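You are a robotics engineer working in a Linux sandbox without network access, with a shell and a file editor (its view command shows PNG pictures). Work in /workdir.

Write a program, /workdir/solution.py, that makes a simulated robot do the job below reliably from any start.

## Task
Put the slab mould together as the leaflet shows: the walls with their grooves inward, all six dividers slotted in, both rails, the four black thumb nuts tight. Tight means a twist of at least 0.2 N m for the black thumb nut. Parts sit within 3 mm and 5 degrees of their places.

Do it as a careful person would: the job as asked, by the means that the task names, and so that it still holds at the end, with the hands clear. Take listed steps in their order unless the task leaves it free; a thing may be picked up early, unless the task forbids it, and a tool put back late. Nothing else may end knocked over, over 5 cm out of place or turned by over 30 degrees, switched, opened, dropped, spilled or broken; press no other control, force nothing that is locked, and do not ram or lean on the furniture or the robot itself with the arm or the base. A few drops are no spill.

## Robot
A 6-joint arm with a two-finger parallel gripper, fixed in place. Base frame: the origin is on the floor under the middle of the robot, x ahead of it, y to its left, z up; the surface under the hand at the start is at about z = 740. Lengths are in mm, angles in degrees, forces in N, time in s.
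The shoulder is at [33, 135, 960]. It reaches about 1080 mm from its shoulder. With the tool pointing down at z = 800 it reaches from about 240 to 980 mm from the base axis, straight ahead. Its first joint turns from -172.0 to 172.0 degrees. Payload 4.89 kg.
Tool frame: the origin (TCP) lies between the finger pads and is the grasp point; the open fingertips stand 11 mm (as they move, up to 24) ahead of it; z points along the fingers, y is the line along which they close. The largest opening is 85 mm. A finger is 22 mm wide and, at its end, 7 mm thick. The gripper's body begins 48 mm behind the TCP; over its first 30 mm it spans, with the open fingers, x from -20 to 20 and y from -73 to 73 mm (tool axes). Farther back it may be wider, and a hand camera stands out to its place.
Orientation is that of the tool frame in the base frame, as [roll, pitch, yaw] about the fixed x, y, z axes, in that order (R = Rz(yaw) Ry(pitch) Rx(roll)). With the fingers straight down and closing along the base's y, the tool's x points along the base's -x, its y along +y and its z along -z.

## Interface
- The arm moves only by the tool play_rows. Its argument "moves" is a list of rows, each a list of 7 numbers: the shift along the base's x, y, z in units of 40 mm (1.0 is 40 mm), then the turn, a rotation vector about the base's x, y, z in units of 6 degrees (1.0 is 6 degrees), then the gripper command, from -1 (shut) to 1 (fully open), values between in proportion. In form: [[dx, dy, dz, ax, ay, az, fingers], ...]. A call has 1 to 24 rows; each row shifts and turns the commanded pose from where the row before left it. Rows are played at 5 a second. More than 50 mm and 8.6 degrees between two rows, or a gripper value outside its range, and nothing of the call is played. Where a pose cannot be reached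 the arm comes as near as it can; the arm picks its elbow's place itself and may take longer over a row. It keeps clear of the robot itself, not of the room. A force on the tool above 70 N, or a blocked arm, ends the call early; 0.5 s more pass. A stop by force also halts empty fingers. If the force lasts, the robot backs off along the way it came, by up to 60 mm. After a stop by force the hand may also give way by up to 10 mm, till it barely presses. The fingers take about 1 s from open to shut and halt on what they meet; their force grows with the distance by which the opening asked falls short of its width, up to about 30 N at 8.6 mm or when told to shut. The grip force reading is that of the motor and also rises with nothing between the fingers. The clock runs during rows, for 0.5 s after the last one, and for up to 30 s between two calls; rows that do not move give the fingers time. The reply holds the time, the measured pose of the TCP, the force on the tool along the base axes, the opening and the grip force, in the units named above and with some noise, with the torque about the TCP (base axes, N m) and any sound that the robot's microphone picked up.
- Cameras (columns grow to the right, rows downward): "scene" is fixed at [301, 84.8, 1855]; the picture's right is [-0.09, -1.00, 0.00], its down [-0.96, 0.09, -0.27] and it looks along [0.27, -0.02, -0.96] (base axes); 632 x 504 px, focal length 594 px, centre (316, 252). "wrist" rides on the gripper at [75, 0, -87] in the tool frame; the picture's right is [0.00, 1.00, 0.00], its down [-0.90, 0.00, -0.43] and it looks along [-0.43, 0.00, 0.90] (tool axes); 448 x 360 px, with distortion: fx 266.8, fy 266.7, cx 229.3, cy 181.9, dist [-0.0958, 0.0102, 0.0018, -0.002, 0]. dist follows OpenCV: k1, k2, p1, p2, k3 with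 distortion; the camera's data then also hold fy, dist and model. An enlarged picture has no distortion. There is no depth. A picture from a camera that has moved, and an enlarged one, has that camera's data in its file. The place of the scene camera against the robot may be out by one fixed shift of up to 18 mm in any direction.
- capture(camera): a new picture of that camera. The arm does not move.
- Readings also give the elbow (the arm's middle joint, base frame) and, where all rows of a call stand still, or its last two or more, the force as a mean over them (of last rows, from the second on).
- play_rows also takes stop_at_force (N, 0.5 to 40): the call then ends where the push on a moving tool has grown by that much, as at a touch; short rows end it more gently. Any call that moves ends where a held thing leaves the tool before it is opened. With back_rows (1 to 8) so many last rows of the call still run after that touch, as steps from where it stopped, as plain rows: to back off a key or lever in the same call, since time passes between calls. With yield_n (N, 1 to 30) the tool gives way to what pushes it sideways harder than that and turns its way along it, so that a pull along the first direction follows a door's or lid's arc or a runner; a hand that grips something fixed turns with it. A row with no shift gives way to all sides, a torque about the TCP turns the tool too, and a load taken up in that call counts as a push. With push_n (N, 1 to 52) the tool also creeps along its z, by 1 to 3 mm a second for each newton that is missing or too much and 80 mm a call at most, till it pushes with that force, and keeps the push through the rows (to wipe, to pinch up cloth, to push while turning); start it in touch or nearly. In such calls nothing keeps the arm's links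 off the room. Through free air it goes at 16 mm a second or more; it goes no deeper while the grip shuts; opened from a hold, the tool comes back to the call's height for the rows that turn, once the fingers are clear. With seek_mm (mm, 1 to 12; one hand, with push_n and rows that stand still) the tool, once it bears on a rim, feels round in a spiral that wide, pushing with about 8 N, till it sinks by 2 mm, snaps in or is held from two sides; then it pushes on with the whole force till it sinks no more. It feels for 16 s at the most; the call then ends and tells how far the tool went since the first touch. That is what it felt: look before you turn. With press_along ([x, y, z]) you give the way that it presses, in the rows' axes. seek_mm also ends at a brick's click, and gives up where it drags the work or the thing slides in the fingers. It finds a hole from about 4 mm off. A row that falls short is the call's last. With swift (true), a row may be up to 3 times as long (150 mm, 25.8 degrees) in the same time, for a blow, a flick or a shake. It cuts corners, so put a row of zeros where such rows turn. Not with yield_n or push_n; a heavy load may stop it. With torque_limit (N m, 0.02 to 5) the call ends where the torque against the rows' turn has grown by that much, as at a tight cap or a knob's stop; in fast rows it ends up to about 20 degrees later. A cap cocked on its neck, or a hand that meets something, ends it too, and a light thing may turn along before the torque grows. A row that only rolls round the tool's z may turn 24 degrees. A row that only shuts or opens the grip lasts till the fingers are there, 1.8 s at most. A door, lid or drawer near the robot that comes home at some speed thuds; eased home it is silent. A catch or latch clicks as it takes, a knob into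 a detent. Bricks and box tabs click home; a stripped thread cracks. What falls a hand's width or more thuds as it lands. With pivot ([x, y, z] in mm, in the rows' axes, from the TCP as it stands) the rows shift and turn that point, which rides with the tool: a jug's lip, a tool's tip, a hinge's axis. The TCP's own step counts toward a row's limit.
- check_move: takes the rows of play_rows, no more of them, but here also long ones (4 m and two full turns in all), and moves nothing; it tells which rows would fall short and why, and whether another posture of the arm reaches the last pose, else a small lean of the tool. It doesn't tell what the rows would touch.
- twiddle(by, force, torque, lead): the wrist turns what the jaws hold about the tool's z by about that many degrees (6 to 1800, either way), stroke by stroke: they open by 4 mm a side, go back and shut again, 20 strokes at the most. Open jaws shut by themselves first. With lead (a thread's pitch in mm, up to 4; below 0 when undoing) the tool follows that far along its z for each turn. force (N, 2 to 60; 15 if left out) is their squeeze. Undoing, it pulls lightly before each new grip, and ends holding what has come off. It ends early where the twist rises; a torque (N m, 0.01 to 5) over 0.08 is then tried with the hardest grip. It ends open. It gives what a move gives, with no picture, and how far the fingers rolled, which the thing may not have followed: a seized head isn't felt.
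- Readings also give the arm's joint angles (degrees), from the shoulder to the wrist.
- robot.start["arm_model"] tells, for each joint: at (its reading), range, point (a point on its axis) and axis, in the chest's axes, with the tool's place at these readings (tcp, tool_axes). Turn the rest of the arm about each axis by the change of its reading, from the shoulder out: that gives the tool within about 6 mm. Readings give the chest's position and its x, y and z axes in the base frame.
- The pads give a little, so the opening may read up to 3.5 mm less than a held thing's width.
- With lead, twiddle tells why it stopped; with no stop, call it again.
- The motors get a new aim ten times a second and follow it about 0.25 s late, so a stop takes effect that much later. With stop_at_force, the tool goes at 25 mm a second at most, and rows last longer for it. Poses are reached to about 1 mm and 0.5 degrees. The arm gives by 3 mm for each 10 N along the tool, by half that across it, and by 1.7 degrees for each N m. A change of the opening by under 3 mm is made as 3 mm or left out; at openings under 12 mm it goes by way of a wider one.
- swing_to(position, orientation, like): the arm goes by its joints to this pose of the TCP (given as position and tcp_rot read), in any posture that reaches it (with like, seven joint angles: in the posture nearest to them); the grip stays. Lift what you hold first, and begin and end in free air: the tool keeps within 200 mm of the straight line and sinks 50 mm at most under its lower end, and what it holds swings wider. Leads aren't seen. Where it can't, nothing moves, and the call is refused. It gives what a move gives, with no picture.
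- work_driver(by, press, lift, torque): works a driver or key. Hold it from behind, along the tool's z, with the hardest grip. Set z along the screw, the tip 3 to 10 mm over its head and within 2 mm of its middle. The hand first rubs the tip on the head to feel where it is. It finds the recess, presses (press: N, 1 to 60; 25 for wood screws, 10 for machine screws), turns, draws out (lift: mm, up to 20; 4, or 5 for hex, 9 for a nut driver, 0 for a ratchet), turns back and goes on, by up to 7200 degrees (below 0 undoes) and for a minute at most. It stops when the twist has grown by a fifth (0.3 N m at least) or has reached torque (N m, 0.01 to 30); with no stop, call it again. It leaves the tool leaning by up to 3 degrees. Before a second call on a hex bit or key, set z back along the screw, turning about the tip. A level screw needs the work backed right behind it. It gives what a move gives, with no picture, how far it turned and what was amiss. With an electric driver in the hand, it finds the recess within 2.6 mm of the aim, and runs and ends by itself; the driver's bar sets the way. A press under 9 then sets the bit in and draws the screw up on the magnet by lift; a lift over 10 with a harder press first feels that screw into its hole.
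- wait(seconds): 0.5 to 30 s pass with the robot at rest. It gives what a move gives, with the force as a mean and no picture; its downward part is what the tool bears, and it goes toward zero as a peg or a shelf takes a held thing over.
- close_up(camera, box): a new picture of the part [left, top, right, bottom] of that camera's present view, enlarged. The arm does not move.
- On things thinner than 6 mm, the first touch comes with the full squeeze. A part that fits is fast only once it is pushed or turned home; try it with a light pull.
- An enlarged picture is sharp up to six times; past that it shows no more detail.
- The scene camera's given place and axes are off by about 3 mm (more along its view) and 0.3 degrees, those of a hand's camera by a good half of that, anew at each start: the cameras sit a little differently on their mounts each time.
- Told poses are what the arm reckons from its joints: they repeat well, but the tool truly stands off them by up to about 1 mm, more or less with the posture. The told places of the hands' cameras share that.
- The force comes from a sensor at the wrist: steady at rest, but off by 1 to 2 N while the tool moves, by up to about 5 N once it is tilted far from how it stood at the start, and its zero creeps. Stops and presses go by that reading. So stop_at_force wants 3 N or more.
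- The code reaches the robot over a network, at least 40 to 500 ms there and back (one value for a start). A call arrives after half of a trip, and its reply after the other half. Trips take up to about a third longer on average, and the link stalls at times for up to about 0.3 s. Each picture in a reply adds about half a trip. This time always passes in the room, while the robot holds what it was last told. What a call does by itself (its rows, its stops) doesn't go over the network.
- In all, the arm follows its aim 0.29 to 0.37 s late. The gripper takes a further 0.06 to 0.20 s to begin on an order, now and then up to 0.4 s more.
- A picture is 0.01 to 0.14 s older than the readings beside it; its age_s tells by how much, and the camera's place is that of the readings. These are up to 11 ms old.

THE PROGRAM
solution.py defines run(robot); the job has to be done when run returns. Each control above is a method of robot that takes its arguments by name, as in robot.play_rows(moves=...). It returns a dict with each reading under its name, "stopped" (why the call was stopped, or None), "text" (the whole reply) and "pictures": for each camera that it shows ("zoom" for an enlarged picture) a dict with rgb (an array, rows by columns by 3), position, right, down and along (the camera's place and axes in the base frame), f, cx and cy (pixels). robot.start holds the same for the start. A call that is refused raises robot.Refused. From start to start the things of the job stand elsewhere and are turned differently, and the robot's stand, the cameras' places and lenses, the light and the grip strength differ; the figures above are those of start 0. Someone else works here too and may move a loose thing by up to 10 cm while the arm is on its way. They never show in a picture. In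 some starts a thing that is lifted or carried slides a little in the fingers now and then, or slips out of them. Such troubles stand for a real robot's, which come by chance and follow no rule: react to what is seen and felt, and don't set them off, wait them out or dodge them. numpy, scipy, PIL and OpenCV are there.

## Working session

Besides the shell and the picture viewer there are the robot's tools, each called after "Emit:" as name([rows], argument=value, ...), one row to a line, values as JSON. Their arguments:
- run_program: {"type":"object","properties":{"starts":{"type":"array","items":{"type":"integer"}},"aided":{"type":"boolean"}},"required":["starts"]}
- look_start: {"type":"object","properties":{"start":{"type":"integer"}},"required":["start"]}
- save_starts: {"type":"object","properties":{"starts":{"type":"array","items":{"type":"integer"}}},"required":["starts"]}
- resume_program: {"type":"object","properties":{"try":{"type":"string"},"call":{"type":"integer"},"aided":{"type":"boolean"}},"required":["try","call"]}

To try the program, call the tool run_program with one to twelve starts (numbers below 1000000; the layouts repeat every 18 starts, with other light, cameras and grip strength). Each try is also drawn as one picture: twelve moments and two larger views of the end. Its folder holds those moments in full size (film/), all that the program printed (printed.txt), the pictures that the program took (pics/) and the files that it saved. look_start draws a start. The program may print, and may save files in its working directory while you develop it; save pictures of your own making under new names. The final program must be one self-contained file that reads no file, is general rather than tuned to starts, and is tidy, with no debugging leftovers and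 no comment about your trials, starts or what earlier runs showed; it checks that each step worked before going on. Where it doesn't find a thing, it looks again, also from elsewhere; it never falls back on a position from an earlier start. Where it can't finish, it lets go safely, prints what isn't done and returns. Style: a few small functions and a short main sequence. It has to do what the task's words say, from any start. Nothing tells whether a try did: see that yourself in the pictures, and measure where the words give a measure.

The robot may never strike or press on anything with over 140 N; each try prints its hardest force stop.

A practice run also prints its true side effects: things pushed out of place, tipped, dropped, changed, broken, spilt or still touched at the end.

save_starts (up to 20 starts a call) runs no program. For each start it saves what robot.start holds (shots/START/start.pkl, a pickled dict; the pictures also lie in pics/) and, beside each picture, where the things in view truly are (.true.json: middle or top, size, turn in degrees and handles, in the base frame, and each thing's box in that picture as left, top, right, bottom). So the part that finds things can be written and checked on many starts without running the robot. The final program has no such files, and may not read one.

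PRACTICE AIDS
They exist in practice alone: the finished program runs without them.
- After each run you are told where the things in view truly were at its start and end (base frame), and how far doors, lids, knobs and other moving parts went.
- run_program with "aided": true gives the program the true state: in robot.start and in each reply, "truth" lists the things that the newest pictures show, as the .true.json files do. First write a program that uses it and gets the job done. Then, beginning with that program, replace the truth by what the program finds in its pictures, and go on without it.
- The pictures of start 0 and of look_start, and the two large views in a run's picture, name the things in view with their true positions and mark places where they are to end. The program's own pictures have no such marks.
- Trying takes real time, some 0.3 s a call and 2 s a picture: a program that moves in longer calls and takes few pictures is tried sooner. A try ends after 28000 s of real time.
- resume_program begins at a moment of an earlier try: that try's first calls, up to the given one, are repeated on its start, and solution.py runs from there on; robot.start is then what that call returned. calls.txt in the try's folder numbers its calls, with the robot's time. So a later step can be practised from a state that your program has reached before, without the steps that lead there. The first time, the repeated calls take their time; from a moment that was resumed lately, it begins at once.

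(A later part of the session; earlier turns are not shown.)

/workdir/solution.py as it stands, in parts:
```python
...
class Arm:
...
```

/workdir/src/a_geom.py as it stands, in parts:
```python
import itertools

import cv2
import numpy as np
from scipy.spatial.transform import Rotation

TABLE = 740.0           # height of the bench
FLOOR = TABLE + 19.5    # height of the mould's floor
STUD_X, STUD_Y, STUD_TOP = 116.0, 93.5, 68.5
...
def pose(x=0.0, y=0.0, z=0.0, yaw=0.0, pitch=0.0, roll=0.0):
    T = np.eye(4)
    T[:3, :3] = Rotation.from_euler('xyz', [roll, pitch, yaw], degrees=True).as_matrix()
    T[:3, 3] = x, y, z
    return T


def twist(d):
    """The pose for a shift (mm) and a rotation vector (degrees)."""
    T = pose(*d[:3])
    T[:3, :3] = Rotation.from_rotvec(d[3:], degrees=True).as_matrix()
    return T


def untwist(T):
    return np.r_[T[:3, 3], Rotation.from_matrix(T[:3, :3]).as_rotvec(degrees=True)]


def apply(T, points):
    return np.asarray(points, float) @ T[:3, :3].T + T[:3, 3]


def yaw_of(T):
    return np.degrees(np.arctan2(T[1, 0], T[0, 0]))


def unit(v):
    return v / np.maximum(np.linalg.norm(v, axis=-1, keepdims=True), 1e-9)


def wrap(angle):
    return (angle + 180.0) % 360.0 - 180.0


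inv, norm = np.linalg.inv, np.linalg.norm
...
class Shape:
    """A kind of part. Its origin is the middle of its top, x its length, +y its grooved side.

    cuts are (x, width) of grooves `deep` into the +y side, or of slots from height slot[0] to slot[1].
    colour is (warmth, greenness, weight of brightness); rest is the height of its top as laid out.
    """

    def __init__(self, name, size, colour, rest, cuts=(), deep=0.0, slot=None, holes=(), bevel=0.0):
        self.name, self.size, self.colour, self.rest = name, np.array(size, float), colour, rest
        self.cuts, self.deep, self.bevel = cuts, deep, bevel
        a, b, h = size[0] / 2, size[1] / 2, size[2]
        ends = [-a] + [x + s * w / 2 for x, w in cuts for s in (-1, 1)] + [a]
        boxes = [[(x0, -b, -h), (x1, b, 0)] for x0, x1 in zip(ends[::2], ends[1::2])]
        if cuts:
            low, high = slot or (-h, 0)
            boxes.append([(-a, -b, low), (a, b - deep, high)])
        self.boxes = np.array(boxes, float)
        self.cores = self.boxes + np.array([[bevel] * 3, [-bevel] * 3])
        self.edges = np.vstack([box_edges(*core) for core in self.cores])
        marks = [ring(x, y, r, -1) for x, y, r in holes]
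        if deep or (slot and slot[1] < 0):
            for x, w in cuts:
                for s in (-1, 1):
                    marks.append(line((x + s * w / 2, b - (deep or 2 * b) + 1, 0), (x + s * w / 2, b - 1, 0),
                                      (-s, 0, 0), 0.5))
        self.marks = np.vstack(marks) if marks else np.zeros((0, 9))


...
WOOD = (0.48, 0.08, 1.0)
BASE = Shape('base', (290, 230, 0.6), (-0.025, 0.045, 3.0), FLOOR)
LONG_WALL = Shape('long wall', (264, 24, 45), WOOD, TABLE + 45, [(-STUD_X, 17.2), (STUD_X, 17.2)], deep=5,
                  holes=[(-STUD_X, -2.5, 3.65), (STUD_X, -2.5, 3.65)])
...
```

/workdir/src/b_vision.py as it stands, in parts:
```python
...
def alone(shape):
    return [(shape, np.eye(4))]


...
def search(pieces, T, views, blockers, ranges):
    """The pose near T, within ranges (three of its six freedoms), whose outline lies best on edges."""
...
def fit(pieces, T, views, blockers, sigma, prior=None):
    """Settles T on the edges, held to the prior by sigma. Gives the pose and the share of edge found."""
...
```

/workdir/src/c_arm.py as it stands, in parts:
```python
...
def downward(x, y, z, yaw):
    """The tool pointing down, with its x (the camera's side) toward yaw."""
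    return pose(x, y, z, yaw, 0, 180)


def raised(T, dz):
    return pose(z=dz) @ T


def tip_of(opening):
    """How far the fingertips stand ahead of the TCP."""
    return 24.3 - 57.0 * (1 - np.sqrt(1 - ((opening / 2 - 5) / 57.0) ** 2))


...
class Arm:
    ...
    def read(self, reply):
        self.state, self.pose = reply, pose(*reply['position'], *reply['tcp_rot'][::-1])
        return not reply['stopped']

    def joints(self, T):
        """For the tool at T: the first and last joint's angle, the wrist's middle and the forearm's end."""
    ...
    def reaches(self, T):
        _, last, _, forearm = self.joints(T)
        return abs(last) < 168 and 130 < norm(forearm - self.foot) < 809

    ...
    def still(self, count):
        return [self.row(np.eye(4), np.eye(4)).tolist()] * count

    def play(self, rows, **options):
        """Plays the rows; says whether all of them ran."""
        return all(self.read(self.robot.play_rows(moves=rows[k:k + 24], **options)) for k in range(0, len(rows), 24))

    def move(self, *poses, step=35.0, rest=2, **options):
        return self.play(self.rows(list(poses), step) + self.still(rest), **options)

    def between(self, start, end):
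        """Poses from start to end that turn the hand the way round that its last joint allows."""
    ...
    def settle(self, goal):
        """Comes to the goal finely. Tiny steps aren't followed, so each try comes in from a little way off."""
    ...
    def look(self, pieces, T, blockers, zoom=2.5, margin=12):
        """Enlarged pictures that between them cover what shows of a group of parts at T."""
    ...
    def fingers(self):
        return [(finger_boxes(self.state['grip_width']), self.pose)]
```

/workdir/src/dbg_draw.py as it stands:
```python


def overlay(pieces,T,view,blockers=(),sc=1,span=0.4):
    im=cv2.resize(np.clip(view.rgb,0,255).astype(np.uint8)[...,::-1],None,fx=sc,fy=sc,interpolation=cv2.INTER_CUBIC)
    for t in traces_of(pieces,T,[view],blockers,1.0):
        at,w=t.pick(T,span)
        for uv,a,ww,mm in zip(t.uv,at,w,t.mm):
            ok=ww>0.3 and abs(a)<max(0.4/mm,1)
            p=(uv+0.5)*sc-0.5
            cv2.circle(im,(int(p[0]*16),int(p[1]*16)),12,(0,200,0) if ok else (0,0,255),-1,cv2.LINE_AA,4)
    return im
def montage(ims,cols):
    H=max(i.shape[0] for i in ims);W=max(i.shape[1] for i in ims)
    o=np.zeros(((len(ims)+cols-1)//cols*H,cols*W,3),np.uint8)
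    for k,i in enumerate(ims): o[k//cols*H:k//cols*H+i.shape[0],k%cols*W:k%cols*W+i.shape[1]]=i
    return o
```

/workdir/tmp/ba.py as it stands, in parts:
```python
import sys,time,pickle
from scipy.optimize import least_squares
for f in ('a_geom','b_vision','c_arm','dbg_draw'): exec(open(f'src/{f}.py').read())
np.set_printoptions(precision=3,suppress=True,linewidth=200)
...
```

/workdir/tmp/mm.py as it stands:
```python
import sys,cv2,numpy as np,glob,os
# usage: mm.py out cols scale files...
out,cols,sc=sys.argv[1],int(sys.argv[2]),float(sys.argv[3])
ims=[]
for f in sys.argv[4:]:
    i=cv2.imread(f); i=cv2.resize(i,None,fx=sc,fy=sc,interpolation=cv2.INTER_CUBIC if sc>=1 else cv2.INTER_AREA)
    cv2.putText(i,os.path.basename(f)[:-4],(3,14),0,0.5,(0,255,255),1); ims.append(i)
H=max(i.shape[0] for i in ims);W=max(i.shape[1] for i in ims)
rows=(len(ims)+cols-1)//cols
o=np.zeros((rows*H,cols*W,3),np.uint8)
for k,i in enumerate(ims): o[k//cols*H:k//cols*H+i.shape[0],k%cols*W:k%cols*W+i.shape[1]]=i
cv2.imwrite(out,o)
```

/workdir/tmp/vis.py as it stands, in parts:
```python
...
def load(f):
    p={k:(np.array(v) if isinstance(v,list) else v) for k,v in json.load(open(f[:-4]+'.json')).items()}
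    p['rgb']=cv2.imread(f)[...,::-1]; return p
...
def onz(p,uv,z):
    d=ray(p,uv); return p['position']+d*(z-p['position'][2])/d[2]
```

View /workdir/tmp/m0.png

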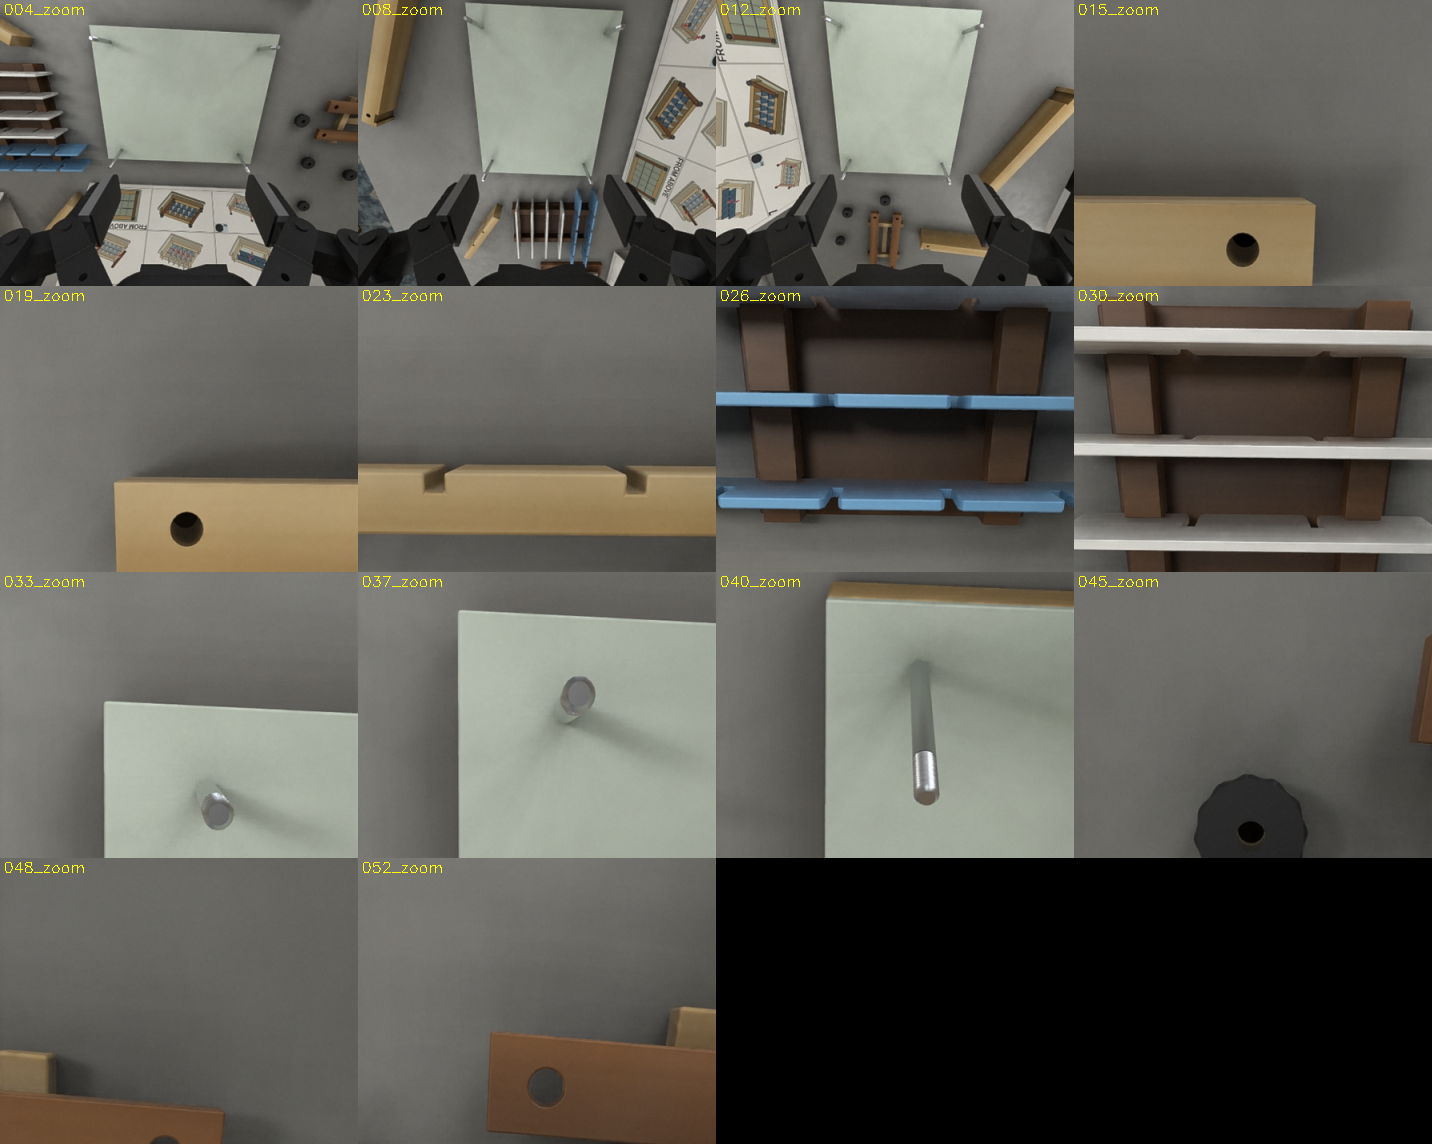

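```bash
cd /workdir; python3 - <<'E'
s=open('src/a_geom.py').read()
s=s.replace('''    colour is (warmth, greenness, weight of brightness); rest is the height of its top as laid out.
    """

    def __init__(self, name, size, colour, rest, cuts=(), deep=0.0, slot=None, holes=(), bevel=0.0):
        self.name, self.size, self.colour, self.rest = name, np.array(size, float), colour, rest
        self.cuts, self.deep, self.bevel = cuts, deep, bevel
''','''    colour is (warmth, greenness, weight of brightness); rest is the height of its top as laid out.
    hold is where it is best gripped: how far off its middle, and how far down the fingertips reach.
    """

    def __init__(self, name, size, colour, rest, hold=None, cuts=(), deep=0.0, slot=None, holes=(), bevel=0.0):
        self.name, self.size, self.colour, self.rest = name, np.array(size, float), colour, rest
        self.hold, self.cuts, self.deep, self.bevel = hold, cuts, deep, bevel
''')
i=s.index("LONG_WALL = Shape")
s=s[:i]+'''LONG_WALL = Shape('long wall', (264, 24, 45), WOOD, TABLE + 45, (34, 29), [(-STUD_X, 17.2), (STUD_X, 17.2)],
                  deep=5, holes=[(-STUD_X, -2.5, 3.65), (STUD_X, -2.5, 3.65)])
END_WALL = Shape('end wall', (166, 16, 45), WOOD, TABLE + 45, (0, 29), [(-27, 5.2), (27, 5.2)], deep=5, bevel=1.0)
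LONG_DIVIDER = Shape('long divider', (223.4, 4, 44), (-0.55, 0.035, 1.0), TABLE + 51, (24, 21),
                     [(x, 6.5) for x in (-66, -22, 22, 66)], slot=(-44, -23), bevel=0.5)
CROSS_DIVIDER = Shape('cross divider', (155.6, 4, 44), (-0.01, -0.01, 3.0), TABLE + 51, (0, 21),
                      [(-27, 5), (27, 5)], slot=(-21, 0), bevel=0.5)
RAIL = Shape('rail', (212, 20, 9), (0.68, 0.01, 0.0), TABLE + 21, (10, 7.5),
             holes=[(-STUD_Y, 0, 3.85), (STUD_Y, 0, 3.85)], bevel=0.4)
NUT = Shape('thumb nut', (25, 25, 16), (-0.02, -0.01, -2.0), TABLE + 16, (0, 14))
WALLS = (LONG_WALL, END_WALL)
CORNERS = [(sx * STUD_X, sy * STUD_Y) for sx, sy in ((1, 1), (-1, -1), (1, -1), (-1, 1))]
BASE_BOXES = np.array([[(-145, -115, -20), (145, 115, 0)]] +
                      [[(x - 3, y - 3, 0), (x + 3, y + 3, STUD_TOP)] for x, y in CORNERS])

# The leaflet's steps: the part, its seats on the base, what it slots into, and how far down it slides.
STEPS = [(LONG_WALL, [pose(0, -91, 45), pose(0, 91, 45, 180)], None, STUD_TOP),
         (END_WALL, [pose(s * STUD_X, 0, 45, s * 90) for s in (-1, 1)], LONG_WALL, 45.0),
         (LONG_DIVIDER, [pose(0, y, 44) for y in (-27, 27)], END_WALL, 45.0),
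         (CROSS_DIVIDER, [pose(x, 0, 44, 90) for x in (-22, 22, -66, 66)], LONG_DIVIDER, 45.0),
         (RAIL, [pose(s * STUD_X, 0, 54, 90) for s in (-1, 1)], None, STUD_TOP - 45),
         (NUT, [pose(x, y, 70) for x, y in CORNERS], None, STUD_TOP - 54)]
'''
s=s.replace("import itertools\n","import itertools\n",1).replace("from scipy.spatial.transform import Rotation","from scipy.optimize import least_squares\nfrom scipy.spatial.transform import Rotation")
open('src/a_geom.py','w').write(s)
E
cat > src/e_plan.py <<'E'


# ---------------------------------------------------------------- grips and room for the hand

CARRY = 892.0  # height of the TCP on its way: what it holds then clears the studs


def grid_over(box, step):
    axes = [np.linspace(a, b, int((b - a) / step) + 2) for a, b in zip(*box)]
    return np.array(list(itertools.product(*axes)))


def hand_points(opening):
    """Points all over the hand, in the tool's frame."""
    y, z = opening / 2, tip_of(opening)
    finger = [grid_over(box, step) for box, step in (([(-11, y, z - 15), (11, y + 8, z)], 4),
                                                     ([(-11, y, z - 38), (11, y + 14, z - 15)], 6),
                                                     ([(-20, 0, -80), (20, y + 38, z - 42)], 12))]
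    body = [grid_over(box, 15) for box in ([(-68, -45, -160), (45, 45, -68)], [(45, -18, -125), (98, 18, -66)])]
    return np.vstack(finger + [p * [1, -1, 1] for p in finger] + body)


def clearance(points, obstacles):
    """The least distance from the points to any of the obstacles, which are (boxes, pose)."""
    least = np.inf
    for boxes, T in obstacles:
        p = apply(inv(T), points)
        least = min(least, norm(np.maximum(np.maximum(boxes[:, None, 0] - p, p - boxes[:, None, 1]), 0), axis=-1).min())
    return least


def opening_for(shape):
    return shape.size[1] + 16.0


def grip_pose(shape, side, along, pitch, roll):
    """The tool's pose in the frame of a part that it grips."""
    deep = shape.hold[1] - 11 * abs(np.sin(np.radians(pitch))) - shape.size[1] / 2 * abs(np.sin(np.radians(roll)))
    return pose(yaw=side) @ pose(along, 0, -deep / 2, 0, pitch, roll) @ downward(0, 0, tip_of(shape.size[1]) - deep / 2, 0)


def grips_of(shape):
    """Every way to grip a part, as (cost, side, along, pitch, roll), the handiest first."""
    best = shape.hold[0]
    if shape is NUT:
        ways = itertools.product(range(0, 360, 15), [0], [0], range(-24, 25, 4))
    elif shape in WALLS:
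        alongs = best + np.arange(-100, 101, 20)
        ways = itertools.product((0, 180), alongs[abs(alongs) < 0.3 * shape.size[0]], range(-36, 37, 6), range(-12, 13, 4))
    else:
        ways = itertools.product((0, 180), {best, 0, -best}, range(-24, 25, 4), (-3, 0, 3))
    return sorted((abs(along - best) / 15 + abs(pitch) / 5 + abs(roll) / 3, side, along, pitch, roll)
                  for side, along, pitch, roll in ways)


def ways_round(shape, seat):
    """The poses in which a part is right in that seat."""
    turns = [0] if shape in WALLS else range(0, 360, 30 if shape is NUT else 180)
    return [seat @ pose(yaw=turn) for turn in turns]


def seat_between(seat, mates):
    """The seat, moved into line with the nearest cut of each of two parts that are in place."""
    ends = []
    for shape, place in mates:
        y = shape.size[1] / 2 - shape.deep if shape.deep else 0
        cuts = apply(inv(seat) @ place, [(x, y, 0) for x, _ in shape.cuts])
        ends.append(cuts[abs(cuts[:, 1]).argmin(), :2])
    if len(ends) < 2:
        return seat
    a, b = sorted(ends, key=lambda end: end[0])
    return seat @ pose(*(a + b) / 2, 0, np.degrees(np.arctan2(*(b - a)[::-1])))
E
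cat > src/f_job.py <<'E'


# ---------------------------------------------------------------- the job

class Trouble(Exception):
    """A step went wrong in a way that calls for another look."""


class Job:
    def __init__(self, robot):
        self.robot, self.arm = robot, Arm(robot)
        self.base, self.boards, self.loose, self.placed = None, [], [], []

    # ---- getting about

    def obstacles(self):
        return ([(BASE_BOXES, self.base)] + [(BOARD_BOXES, T) for T in self.boards] +
                [(shape.boxes, self.base @ place) for shape, place in self.placed] +
                [(shape.boxes, T) for shape, T in self.loose])

    def lane(self, T):
        """T, drawn forward until a long part can be turned there without meeting a leaflet."""
        for board in self.boards[:1]:
            short = max(0.0, 135.0 + apply(inv(board), T[:3, 3])[1])
            T = pose(*(-short * board[:3, 1])) @ T
        return T

    def travel(self, goal):
        arm = self.arm
        up = raised(arm.pose, max(0.0, CARRY - arm.pose[2, 3]))
        start, end = self.lane(up), self.lane(goal)
        if not arm.move(up, start, *arm.between(start, end), goal, rest=3):
            raise Trouble('the arm was stopped on its way: %s' % arm.state['stopped'])

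    def above(self, T):
        return raised(T, max(CARRY - T[2, 3], 0.0))

    def facing_robot(self, T):
        x, y = (self.arm.foot - T[:3, 3])[:2]
        return np.degrees(np.arctan2(y, x))

    # ---- seeing

    def calibrate(self):
        """Finds how the hand camera truly sits, from views of the base that have to agree."""
        arm, corners, shots = self.arm, grid_over(BASE.boxes[0], 999)[1::2], []
        for turn, aside in ((-130, 0), (-70, -60), (0, 60), (0, -60), (70, 60), (130, 0)):
            yaw = self.facing_robot(self.base) + turn
            self.travel(downward(*self.base[:2, 3], 985, yaw) @ pose(65, aside))
            views = arm.look(alone(BASE), self.base, arm.fingers(), margin=20)
            T, share = find(alone(BASE), self.base, views, arm.fingers(), 14.0, (9, 9, 9, 1, 1, 3))
            if share > 0.6:
                self.base = level(T, FLOOR)
                shots.append((views[0].told, apply(inv(views[0].pose) @ T, corners)))

        def misses(v):
            rows = [v[:6] / [3, 3, 3, 0.3, 0.3, 0.3] * 0.1, v[8:9] * 10]
            for told, seen in shots:
                p = apply(inv(told @ twist(v[:6])) @ self.base @ twist(v[6:]), corners)
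                rows.append(((p[:, :2] / p[:, 2:] - seen[:, :2] / seen[:, 2:]) * seen[:, 2:]).ravel())
            return np.concatenate(rows)

        if len(shots) < 4:
            raise Trouble('the base does not show well')
        v = least_squares(misses, np.zeros(12), loss='soft_l1', f_scale=0.3).x
        arm.fix, self.base = twist(v[:6]), self.base @ twist(v[6:])
        print('fix', v.round(2), 'rms', np.sqrt(np.mean(misses(v) ** 2)).round(3), len(shots))

    def sight_mould(self, blockers):
        """Finds the base, with all that is on it, from where the hand stands."""
        pieces = alone(BASE) + self.placed
        views = self.arm.look(pieces, self.base, blockers)
        T, share = find(pieces, self.base, views, blockers, 3.0, (2, 2, 0.4, 0.1, 0.1, 1))
        print('  mould', untwist(inv(self.base) @ T).round(2), round(share, 2), len(views))
        if share < 0.5:
            raise Trouble('the mould is not where it was')
        self.base = T
        return views

    def sight_held(self, shape, grip, zoom=2.5):
        """Finds how the part sits in the fingers: its pose in the tool's frame."""
        arm = self.arm
        if abs(arm.state['grip_width'] + 1.5 - shape.size[1]) > 3.0:
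            raise Trouble('the %s is not in the fingers' % shape.name)
        views = arm.look(alone(shape), arm.pose @ grip, arm.fingers(), zoom, margin=20)
        T = search(alone(shape), arm.pose @ grip, views, arm.fingers(), (4, 0, 3, 0, 3, 0))
        sigma = (2, 0.3, 0.3, 0.1, 0.3, 0.01) if shape is NUT else (3, 0.3, 2, 0.2, 2, 0.3)
        T, share = fit(alone(shape), T, views, arm.fingers(), sigma)
        print('  held', untwist(inv(arm.pose @ grip) @ T).round(2), round(share, 2), len(views), arm.state['grip_width'])
        if share < 0.5:
            raise Trouble('the %s does not show in the fingers' % shape.name)
        return inv(arm.pose) @ T

    def inspect(self):
        """Measures where each part sits on the base."""
        arm = self.arm
        yaw = min((yaw_of(self.base) + k for k in (-90, 90)), key=lambda a: abs(wrap(a - self.facing_robot(self.base))))
        self.travel(downward(*self.base[:2, 3], 945, yaw) @ pose(25))
        views = self.sight_mould(arm.fingers())
        for k, (shape, place) in enumerate(self.placed):
            blockers = arm.fingers() + [(s.boxes, self.base @ p) for s, p in self.placed if p is not place]
            T, share = fit(alone(shape), self.base @ place, views, blockers, (1, 1, 0.5, 0.1, 0.2, 0.5))
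            self.placed[k] = shape, inv(self.base) @ T
            if k >= len(self.placed) - 2:
                print('  seen', shape.name, untwist(inv(place) @ inv(self.base) @ T).round(2), round(share, 2))

    # ---- taking and fitting

    def choose_grip(self, shape, T, seats):
        """The handiest grip that has room. Gives the tool's pose, the part's pose in it, and whether it can be seated."""
        arm, points, obstacles = self.arm, hand_points(opening_for(shape)), self.obstacles()
        goals = [way for seat in seats for way in ways_round(shape, self.base @ seat)]
        best = np.inf, None
        for cost, side, along, pitch, roll in grips_of(shape):
            if cost >= best[0]:
                break
            tool, grip = T @ grip_pose(shape, side, along, pitch, roll), inv(grip_pose(shape, side, along, pitch, 0))
            if arm.reaches(tool) and arm.reaches(self.above(tool)):
                room = clearance(apply(tool, points), obstacles)
                handy = any(arm.reaches(goal @ inv(grip)) for goal in goals) and (
                    shape not in WALLS or (abs(pitch) <= 12 and abs(along - shape.hold[0]) <= 20))
                cost += 5 * (not handy) + max(0, 6 - room) + abs(arm.joints(tool)[1]) / 1000
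                if room > 1.5 and cost < best[0]:
                    best = cost, (tool, grip, handy)
                    note = side, along, pitch, roll, round(room, 1), handy
        if best[1] is None:
            raise Trouble('there is no way to grip the %s' % shape.name)
        print('  grip', note)
        return best[1]

    def pick(self, index, seats):
        """Lifts a loose part. Gives its pose in the tool's frame, and whether it can be seated like that."""
        arm, (shape, T) = self.arm, self.loose[index]
        arm.opening = opening_for(shape)
        tool = self.choose_grip(shape, T, seats)[0]
        self.travel(self.above(tool))
        views = arm.look(alone(shape), T, arm.fingers(), margin=20)
        found, share = find(alone(shape), T, views, arm.fingers(), 8.0, (5, 5, 0.4, 0.1, 0.1, 0.01 if shape is NUT else 3))
        print('  loose', untwist(inv(T) @ found).round(2), round(share, 2), len(views))
        if share < 0.6:
            raise Trouble('the %s is not where it was' % shape.name)
        tool = found @ inv(T) @ tool
        self.loose[index] = shape, found
        tool, grip, handy = self.choose_grip(shape, found, seats)
        if norm(untwist(inv(arm.pose) @ self.above(tool))[3:]) > 15:
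            self.travel(self.above(tool))
        arm.move(self.above(tool), raised(tool, shape.hold[1] + 12))
        if not arm.move(tool, step=4.0, stop_at_force=5):
            raise Trouble('the fingers met something')
        print('  closed', arm.grip(0.0), arm.state['force'], arm.state['grasp_force'])
        del self.loose[index]
        arm.move(raised(tool, 30), step=10.0, rest=0)
        return grip, handy

    def release(self, shape):
        arm = self.arm
        arm.grip(opening_for(shape) - 4)
        arm.move(raised(arm.pose, shape.hold[1] + 8), step=12.0, rest=0)

    def set_aside(self, shape, grip):
        """Stands a wall in the middle of the base, to be gripped anew."""
        arm = self.arm
        spots = [self.base @ pose(0, 0, shape.size[2], turn) for turn in (0, 180)]
        spot = min(spots, key=lambda T: abs(arm.joints(T @ inv(grip))[1]))
        self.travel(self.above(spot @ inv(grip)))
        grip = self.sight_held(shape, grip)
        arm.move(raised(spot @ inv(grip), 15))
        arm.move(raised(spot @ inv(grip), -1), step=2.0, stop_at_force=4)
        self.loose.append((shape, level(arm.pose @ grip, spot[2, 3])))
        self.release(shape)

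    def aim(self, shape, grip, seat, slide):
        """Holds the part just over its seat. Gives the tool's pose for the seated part."""
        arm = self.arm
        tool = self.base @ seat @ inv(grip)
        inward = -25 * unit(self.base[:3, :2] @ seat[:2, 3])
        lookout = self.above(pose(*(inward + 25 * tool[:3, 0])) @ tool)
        self.travel(lookout)
        grip = self.sight_held(shape, grip)
        self.sight_mould(arm.fingers() + [(shape.boxes, arm.pose @ grip)])
        tool = self.base @ seat @ inv(grip)
        arm.move(raised(tool, max(slide + 8, arm.pose[2, 3] - tool[2, 3])), rest=0)
        print('  settle', arm.settle(raised(tool, slide + 3)).round(2))
        return tool, grip

    def lower(self, tool):
        """Slides the held part down until the tool is at that pose; says whether it got there."""
        arm = self.arm
        left = arm.pose[2, 3] - tool[2, 3]
        for way, step in ((9.0, 1.0), (left - 12.0, 4.0), (3.5, 1.0)):
            ok = arm.move(raised(arm.pose, -way), step=step, rest=0, stop_at_force=6)
            print('  lower', ok, untwist(inv(tool) @ arm.pose).round(2), arm.state['force'], arm.state['torque'])
            if not ok:
                break
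        return arm.pose[2, 3] - tool[2, 3] < 1.5

    def screw(self, tool):
        arm = self.arm
        arm.play(arm.still(10), push_n=8, seek_mm=3)
        print('  seek', untwist(inv(tool) @ arm.pose).round(2), arm.state['text'])
        for _ in range(8):
            arm.read(self.robot.twiddle(by=1800, lead=1.0, torque=0.3))
            print('  twiddle', untwist(inv(tool) @ arm.pose).round(2), arm.state['text'])
            if arm.state['stopped']:
                break
        return True

    def fit_part(self, shape, seats, mate, slide):
        """Takes the nearest part of that kind and puts it into one of the seats; gives that seat's number."""
        arm = self.arm
        for _ in range(3):
            index = min((k for k, part in enumerate(self.loose) if part[0] is shape),
                        key=lambda k: norm((self.loose[k][1] - self.base)[:2, 3]))
            grip, handy = self.pick(index, seats[:1])
            if handy:
                break
            self.set_aside(shape, grip)
        seat = seat_between(seats[0], [part for part in self.placed if part[0] is mate])
        seat = min(ways_round(shape, seat), key=lambda way: abs(arm.joints(self.base @ way @ inv(grip))[1]))
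        for _ in range(3):
            tool, grip = self.aim(shape, grip, seat, slide)
            if self.screw(tool) if shape is NUT else self.lower(tool):
                break
        else:
            raise Trouble('the %s does not go in' % shape.name)
        self.placed.append((shape, seat))
        self.release(shape)
        self.inspect()


def run(robot):
    job = Job(robot)
    job.survey()
    job.calibrate()
    for shape, seats, mate, slide in STEPS:
        for k in range(len(seats)):
            print(shape.name, k, job.arm.state['clock'])
            job.fit_part(shape, seats[k:], mate, slide)
E
cat >> src/b_vision.py <<'E'


def find(pieces, T, views, blockers, reach, sigma):
    """Finds a group that lies level within reach (mm) of T. Gives its pose and the share of edge found."""
    turn = 0.0 if pieces[0][0] is NUT else 50.0 / pieces[0][0].size[0]
    for r in (reach, reach / 4) if reach > 4 else (reach,):
        T = search(pieces, T, views, blockers, (r, r, 0, 0, 0, r * turn * 2))
    return fit(pieces, T, views, blockers, sigma)
E
python3 - <<'E'
s=open('/workdir/src/a_geom.py').read()
s=s.replace('''def unit(v):''','''def level(T, z):
    return pose(*T[:2, 3], z, yaw_of(T))


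def unit(v):''')
s=s.replace('''
# The leaflet's steps''','''
# A leaflet's frame: the middle of its foot, with y to the back. It leans back as a flight of steps.
BOARD_BOXES = np.array([[(-213, 140 * k / 14 - 3, 0), (213, 200, 266 * (k + 1) / 14)] for k in range(14)] +
                       [[(-900, 190, 0), (900, 400, 900)]])

# The leaflet's steps''')
open('/workdir/src/a_geom.py','w').write(s)
E
python3 - <<'E'
# leaflet poses per layout, by hand from the scene pictures' white areas (dev only)
import pickle,numpy as np
s=pickle.load(open('/workdir/shots/4/start.pkl','rb'))
print(s.keys())
E
```

```text
dict_keys(['stopped', 'text', 'clock', 'position', 'tcp_rot', 'force', 'torque', 'grip_width', 'grasp_force', 'joint angles', 'elbow', 'chest position', 'chest axes', 'pictures', 'arm_model'])
```

```bash
cd /workdir; cat > build.sh <<'E'
#!/bin/bash
# usage: build.sh [dbg files...]
cd /workdir; cat src/[a-z]_*.py "$@" > solution.py; python3 -m py_compile solution.py && wc -l solution.py
E
chmod +x build.sh
cat > src/dbg_truth.py <<'E'


NAMES={'long wall':LONG_WALL,'end wall':END_WALL,'long divider':LONG_DIVIDER,'cross divider':CROSS_DIVIDER,'clamp rail':RAIL,'black thumb nut':NUT}
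def truth_survey(self):
    arm=self.arm
    arm.move(raised(arm.pose,1080-arm.pose[2,3]))
    arm.move(*arm.between(arm.pose,downward(130,-450,1080,110)))
    r=self.robot.capture(camera='scene')
    for t in r['truth']:
        c=t['centre']
        if t['name']=='slab mould base': self.base=pose(c[0],c[1],FLOOR,t['yaw'])
        elif t['name'] in NAMES: sh=NAMES[t['name']]; self.loose.append((sh,pose(c[0],c[1],sh.rest,t['yaw']+180)))
    self.boards=[pose(765,-225,740,-90)]
Job.survey=truth_survey
E
cat > src/dbg_log.py <<'E'


import os,time
np.set_printoptions(suppress=True,linewidth=200)
_fit=fit; _n=[0]
def fit(pieces,T,views,blockers,sigma,prior=None):
    T2,share=_fit(pieces,T,views,blockers,sigma,prior)
    if views and (SAVE_ALL or share<0.75):
        _n[0]+=1
        cv2.imwrite('fit%03d_%s_%02d.jpg'%(_n[0],pieces[-1][0].name.replace(' ','')+str(len(pieces)),int(share*99)),montage([overlay(pieces,T2,v,blockers) for v in views],3))
    return T2,share
SAVE_ALL=True
E
python3 - <<'E'
import sys; sys.path.insert(0,'tmp')
from vis import *
p=load('shots/4/pics/000_scene.png')
print(onz(p,(232,178),740),onz(p,(417,181),740))
E
./build.sh src/dbg_draw.py src/dbg_truth.py src/dbg_log.py
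```

```text
[768.33365651  -6.4985863  740.        ] [ 748.03010475 -429.281766    740.        ]
811 solution.py
```

```bash
cd /workdir; sed -i 's/pose(765,-225,740,-90)/pose(758,-218,740,-92.7)/' src/dbg_truth.py; ./build.sh src/dbg_draw.py src/dbg_truth.py src/dbg_log.py
```

```text
811 solution.py
```

Emit:
run_program(starts=[4], aided=true)

```text
start 4: the program crashed; ended at 324 s after 236 calls; force stops 0; side effects: slab end is still touched; picture: runs/010_start4/film.png
truly, at the start (base frame, mm): slab mould base middle [578.0, -226.0, 784.0], turned -92.0 degrees; long wall middle [345.0, -136.0, 762.0], turned 62.0 degrees; end wall middle [435.0, -542.0, 762.0], turned -122.0 degrees; long divider middle [661.0, -527.0, 769.0], turned -91.0 degrees; clamp rail middle [587.0, 142.0, 756.0], turned -94.0 degrees; long wall middle [391.0, 137.0, 762.0], turned 170.0 degrees; end wall middle [851.0, -522.0, 762.0], turned 138.0 degrees; long divider middle [695.0, -528.0, 769.0], turned -91.0 degrees; clamp rail middle [641.0, 138.0, 756.0], turned -94.0 degrees; cross divider middle [525.0, -526.0, 769.0], turned -91.0 degrees; cross divider middle [559.0, -526.0, 769.0], turned -91.0 degrees; cross divider middle [593.0, -527.0, 769.0], turned -91.0 degrees; cross divider middle [627.0, -527.0, 769.0], turned -91.0 degrees; black thumb nut middle [732.0, 139.0, 748.0], turned -111.0 degrees; black thumb nut middle [820.0, 63.0, 748.0], turned -93.0 degrees; black thumb nut middle [608.0, 1.0, 748.0], turned -11.0 degrees
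truly, at the end (base frame, mm): slab mould base middle [578.0, -226.0, 784.0], turned -92.0 degrees; long wall middle [486.0, -222.0, 782.0], turned 88.0 degrees; end wall middle [583.0, -110.0, 782.0], turned -3.0 degrees; long divider middle [661.0, -527.0, 769.0], turned -91.0 degrees; clamp rail middle [587.0, 142.0, 756.0], turned -94.0 degrees; long wall middle [669.0, -230.0, 782.0], turned -92.0 degrees; end wall middle [576.0, -342.0, 815.0], turned 178.0 degrees; long divider middle [695.0, -528.0, 769.0], turned -91.0 degrees; clamp rail middle [641.0, 138.0, 756.0], turned -94.0 degrees; cross divider middle [525.0, -526.0, 769.0], turned -91.0 degrees; cross divider middle [559.0, -526.0, 769.0], turned -91.0 degrees; cross divider middle [593.0, -527.0, 769.0], turned -91.0 degrees; cross divider middle [627.0, -527.0, 769.0], turned -91.0 degrees; black thumb nut middle [732.0, 139.0, 748.0], turned -111.0 degrees; black thumb nut middle [820.0, 63.0, 748.0], turned -93.0 degrees; black thumb nut middle [608.0, 1.0, 748.0], turned -11.0 degrees
9] 0.91 2
  grip (0, np.int64(0), 0, 0, np.float64(8.0), np.True_)
  closed 16.1 [0.1, -0.1, 0.1] 26.7
  held [-2.68  0.02 -5.25 -0.04  0.05  0.01] 0.84 3 16.1
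  mould [-0.22  0.38 -1.03  0.21 -0.17 -0.06] 0.96 4
  settle [-0.12 -0.25 -0.53  0.18 -0.29 -0.09]
  lower True [ -0.93  -0.18 -39.98   0.15  -0.26  -0.07] [0.0, 0.1, -0.9] [-0.02, -0.01, 0.0]
  lower True [-0.14 -0.04 -2.68  0.15 -0.06 -0.07] [0.1, -0.3, 0.5] [0.09, 0.13, -0.01]
  lower False [-0.54 -0.32 -1.18  0.15  0.04  0.03] [0.2, -0.1, 0.3] [0.02, -0.05, 0.01]
  mould [ 0.04  0.02  1.25 -0.01  0.23  0.05] 0.93 4
  seen long wall [ 0.3  -0.07 -0.06 -0.   -0.05 -0.23] 1.0
  seen end wall [-0.83 -0.2  -0.4  -0.06 -0.05 -0.14] 0.91
end wall 1 233.2
  grip (180, np.int64(0), 12, -4, np.float64(7.0), np.True_)
  loose [ 0.58 -0.37  0.17  0.09 -0.1  -0.41] 0.98 2
  grip (180, np.int64(0), 12, -4, np.float64(7.0), np.True_)
  closed 16.1 [0.4, -0.9, -1.1] 26.3
  held [-4.77  0.12  1.89  0.01 -1.46  0.02] 0.6 3 16.1
  mould [ 0.42 -0.17  0.05 -0.05 -0.11 -0.01] 0.95 4
  settle [ 0.05  0.25  0.27  0.11  0.05 -0.26]
  lower True [ -7.31  -0.23 -40.66   0.17  -0.52  -0.19] [0.4, -1.3, 2.1] [0.05, -0.17, -0.06]
  lower False [ -5.8   -0.47 -28.12   0.23  -0.22  -0.39] [0.7, -0.7, -1.2] [0.11, 0.01, 0.01]
  held [-2.21 -0.28 -5.27  0.03 -3.   -0.49] 0.73 3 16.1
  mould [ 0.03 -0.38  0.35  0.04  0.03 -0.15] 0.85 4
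  settle [ 0.27  0.12  0.51 -0.06  0.12  0.02]
  lower True [ -6.12  -0.47 -38.79  -0.08   0.12   0.04] [0.3, -0.8, -1.2] [0.12, 0.04, 0.0]
  lower False [ -3.69  -0.55 -21.46   0.12  -0.48   0.04] [1.4, -1.2, -0.6] [0.12, 0.06, 0.05]
  held [ 1.84 -0.38 -4.94  0.02 -1.06 -0.29] 0.73 3 16.1
  mould [-0.08  0.02 -0.21  0.11  0.04  0.01] 0.9 4
  settle [ 0.61 -0.62 -0.41 -0.02  0.15 -0.15]
  lower True [ -4.55  -0.51 -39.42  -0.07   0.17  -0.16] [0.3, -1.0, -1.1] [0.16, 0.04, 0.0]
  lower False [ -3.73  -0.76 -23.81   0.03  -0.03  -0.16] [2.8, -0.9, -0.9] [0.12, 0.03, 0.0]
Traceback (most recent call last):
  File "solution.py", line 769, in run
    job.fit_part(shape, seats[k:], mate, slide)
    ~~~~~~~~~~~~^^^^^^^^^^^^^^^^^^^^^^^^^^^^^^^
  File "solution.py", line 756, in fit_part
    raise Trouble('the %s does not go in' % shape.name)
<run_path>.Trouble: the end wall does not go in
```

```bash
cd /workdir; head -45 runs/010_start4/printed.txt; ls runs/010_start4 | tr '\n' ' '
```

```text
fix [-1.15 -0.89 -3.73  0.08  0.11 -0.17  2.74  1.37 -0.    0.16  0.1   0.19] rms 1.995 6
long wall 0 37.8
  grip (180, np.int64(34), 0, 0, np.float64(8.0), np.True_)
  loose [-0.84  0.43 -0.45  0.02  0.1  -0.44] 0.94 3
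  grip (180, np.int64(34), 0, 0, np.float64(8.0), np.True_)
  closed 23.9 [0.0, 0.2, 0.5] 27.0
  held [ 3.83 -0.01 -3.12 -0.04  4.09 -0.02] 0.88 2 23.9
  mould [ 0.08 -0.55 -0.16 -0.01 -0.03 -0.03] 1.0 4
  settle [-0.48 -0.03 -0.42 -0.05  0.    0.11]
  lower True [ -6.39  -0.18 -62.66  -0.    -0.18   0.13] [-0.2, -0.1, -2.3] [0.07, -0.04, 0.01]
  lower False [ -2.9   -0.34 -11.68  -0.    -0.28   0.13] [0.0, 0.0, -1.7] [-0.01, -0.01, 0.0]
  held [ -0.21   0.14 -10.65  -0.05   0.03   0.09] 0.88 2 23.9
  mould [-0.09  0.09 -0.11 -0.01 -0.01  0.06] 0.99 4
  settle [ 0.32 -0.62  0.05 -0.23 -0.1  -0.13]
  lower True [ -5.83  -0.5  -62.67  -0.18  -0.24  -0.1 ] [0.1, -0.5, -1.9] [0.13, -0.01, 0.02]
  lower True [-1.52 -1.54 -2.93 -0.18 -0.24 -0.1 ] [-0.3, -0.5, -2.3] [0.15, -0.05, 0.01]
  lower True [-1.29 -1.35 -1.14 -0.08 -0.34 -0.1 ] [0.0, 0.2, 1.6] [-0.22, 0.04, -0.11]
  mould [-0.22  0.11  0.84  0.12 -0.08  0.15] 0.84 4
  seen long wall [ 0.15 -0.03  0.06 -0.04  0.14  0.01] 0.94
long wall 1 123.2
  grip (180, np.int64(34), 0, 0, np.float64(8.0), np.True_)
  loose [ 1.5  -0.    0.15  0.01 -0.07 -0.05] 0.95 3
  grip (180, np.int64(34), 0, 0, np.float64(8.0), np.True_)
  closed 23.9 [0.3, 0.3, -0.1] 26.6
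  held [ 0.38 -0.05  0.38 -0.04 -0.85  0.01] 0.9 2 23.9
  mould [ 0.39  0.02 -0.02 -0.01 -0.02 -0.26] 0.77 4
  settle [ 0.4  -0.02 -0.36 -0.02  0.08 -0.25]
  lower True [  0.37   1.16 -63.01  -0.11   0.01  -0.24] [0.1, 0.2, -1.7] [-0.05, 0.01, 0.02]
  lower True [-0.68  0.99 -3.11 -0.11  0.01 -0.24] [0.0, 0.0, -2.0] [-0.04, 0.0, 0.01]
  lower True [-0.63  1.    0.29 -0.11 -0.39 -0.24] [0.1, -0.6, -0.4] [0.2, 0.0, 0.02]
  mould [-0.34 -0.09  0.05  0.02  0.    0.22] 0.85 4
  seen long wall [ 0.02 -0.02  0.09 -0.05  0.03  0.01] 0.94
  seen long wall [-1.06 -0.17 -0.27 -0.    0.04 -0.07] 0.99
end wall 0 179.3
  grip (0, np.int64(0), 0, 0, np.float64(8.0), np.True_)
  loose [ 0.92 -0.11  0.11 -0.    0.01 -0.49] 0.91 2
  grip (0, np.int64(0), 0, 0, np.float64(8.0), np.True_)
  closed 16.1 [0.1, -0.1, 0.1] 26.7
  held [-2.68  0.02 -5.25 -0.04  0.05  0.01] 0.84 3 16.1
  mould [-0.22  0.38 -1.03  0.21 -0.17 -0.06] 0.96 4
  settle [-0.12 -0.25 -0.53  0.18 -0.29 -0.09]
  lower True [ -0.93  -0.18 -39.98   0.15  -0.26  -0.07] [0.0, 0.1, -0.9] [-0.02, -0.01, 0.0]
  lower True [-0.14 -0.04 -2.68  0.15 -0.06 -0.07] [0.1, -0.3, 0.5] [0.09, 0.13, -0.01]
  lower False [-0.54 -0.32 -1.18  0.15  0.04  0.03] [0.2, -0.1, 0.3] [0.02, -0.05, 0.01]
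  mould [ 0.04  0.02  1.25 -0.01  0.23  0.05] 0.93 4
calls.txt film film.png fit001_base1_96.jpg fit002_base1_98.jpg fit003_base1_97.jpg fit004_base1_96.jpg fit005_base1_97.jpg fit006_base1_97.jpg fit007_longwall1_93.jpg fit008_longwall1_86.jpg fit009_base1_98.jpg fit010_longwall1_86.jpg fit011_base1_98.jpg fit012_longwall2_83.jpg fit013_longwall1_92.jpg fit014_longwall1_94.jpg fit015_longwall1_88.jpg fit016_longwall2_75.jpg fit017_longwall3_83.jpg fit018_longwall1_92.jpg fit019_longwall1_97.jpg fit020_endwall1_90.jpg fit021_endwall1_82.jpg fit022_longwall3_94.jpg fit023_endwall4_92.jpg fit024_longwall1_92.jpg fit025_longwall1_99.jpg fit026_endwall1_90.jpg fit027_endwall1_97.jpg fit028_endwall1_59.jpg fit029_endwall4_93.jpg fit030_endwall1_72.jpg fit031_endwall4_84.jpg fit032_endwall1_71.jpg fit033_endwall4_89.jpg pics printed.txt solution.py 
```

View /workdir/runs/010_start4/film.png

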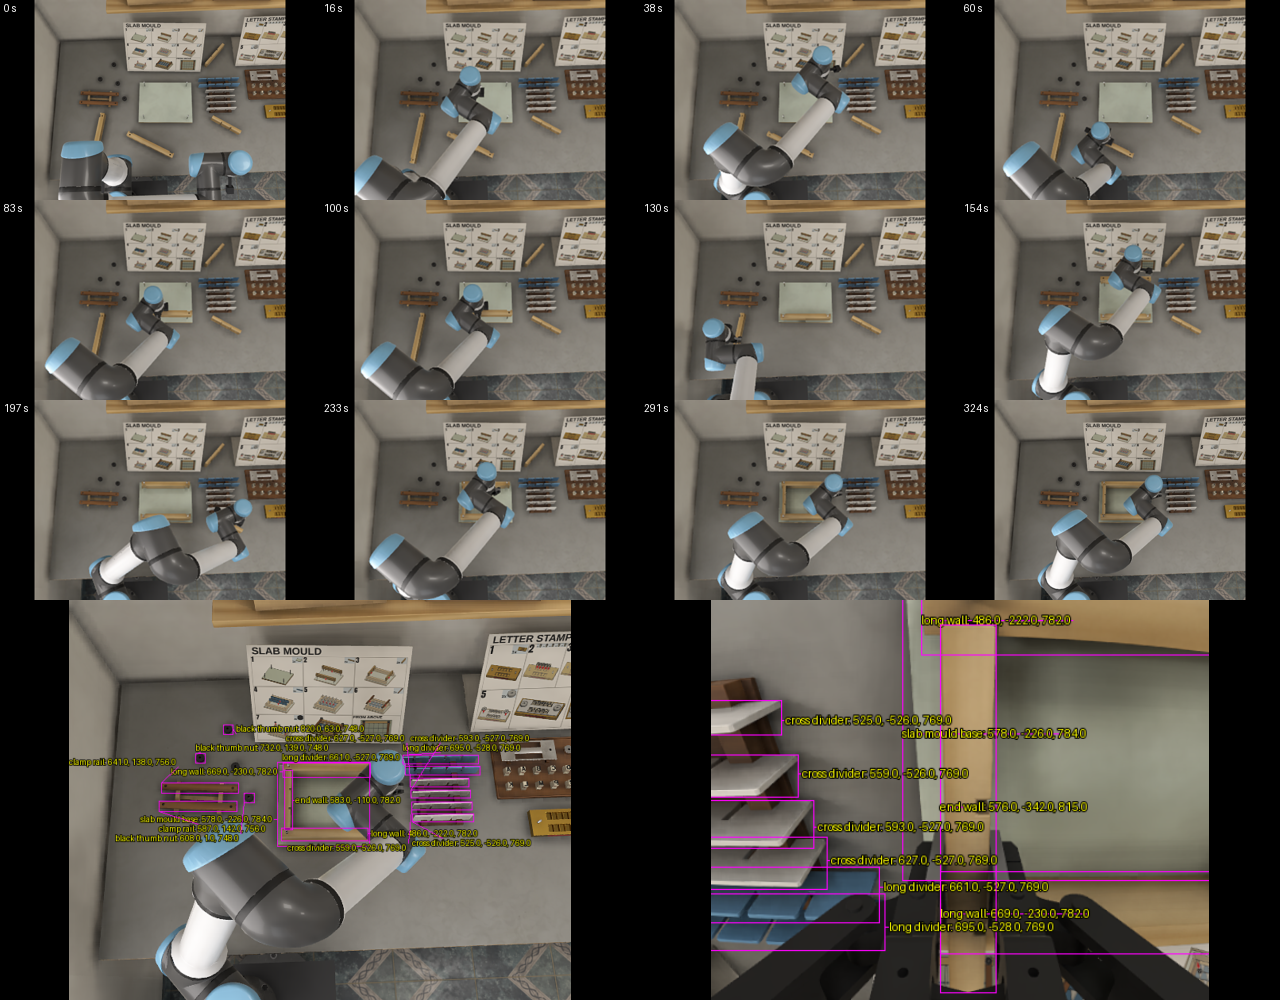

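```bash
cd /workdir; grep -l "step" runs/00*/printed.txt | head; for d in runs/00[2679]*; do echo == $d; wc -l $d/printed.txt; done; cat runs/002_start1/printed.txt | cut -c1-200 | head -50; sed -n 100,135p runs/010_start4/calls.txt | cut -c1-220
```

```text
== runs/002_start1
== runs/006_start4
100 runs/006_start4/printed.txt
== runs/007_start12
5 runs/007_start12/printed.txt
== runs/009_start4
0 runs/009_start4/printed.txt
100 136.5 s play_rows
101 139.1 s play_rows
102 140.6 s play_rows
103 146.0 s play_rows
104 146.3 s close_up
105 146.6 s close_up
106 147.1 s close_up
107 147.4 s close_up
108 147.8 s close_up
109 148.2 s close_up
110 149.7 s play_rows
111 151.8 s play_rows
112 152.0 s close_up
113 154.2 s play_rows
114 154.4 s close_up
115 156.7 s play_rows
116 156.9 s close_up
117 159.1 s play_rows
118 159.4 s close_up
119 161.7 s play_rows
120 161.9 s close_up
121 164.7 s play_rows
122 168.6 s play_rows
123 170.2 s play_rows
124 172.8 s play_rows
125 174.4 s play_rows
126 179.3 s play_rows
127 179.6 s close_up
128 179.9 s close_up
129 180.3 s close_up
130 180.6 s close_up
131 186.4 s play_rows
132 186.7 s close_up
133 187.0 s close_up
134 189.4 s play_rows
135 193.0 s play_rowswc: runs/002_start1/printed.txt: No such file or directory
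cat: runs/002_start1/printed.txt: No such file or directory
```

```bash
cd /workdir/runs/010_start4; python3 ../../tmp/mm.py ../../tmp/m0.png 2 0.55 fit00[1-6]*.jpg
```

```text
(no output)
```

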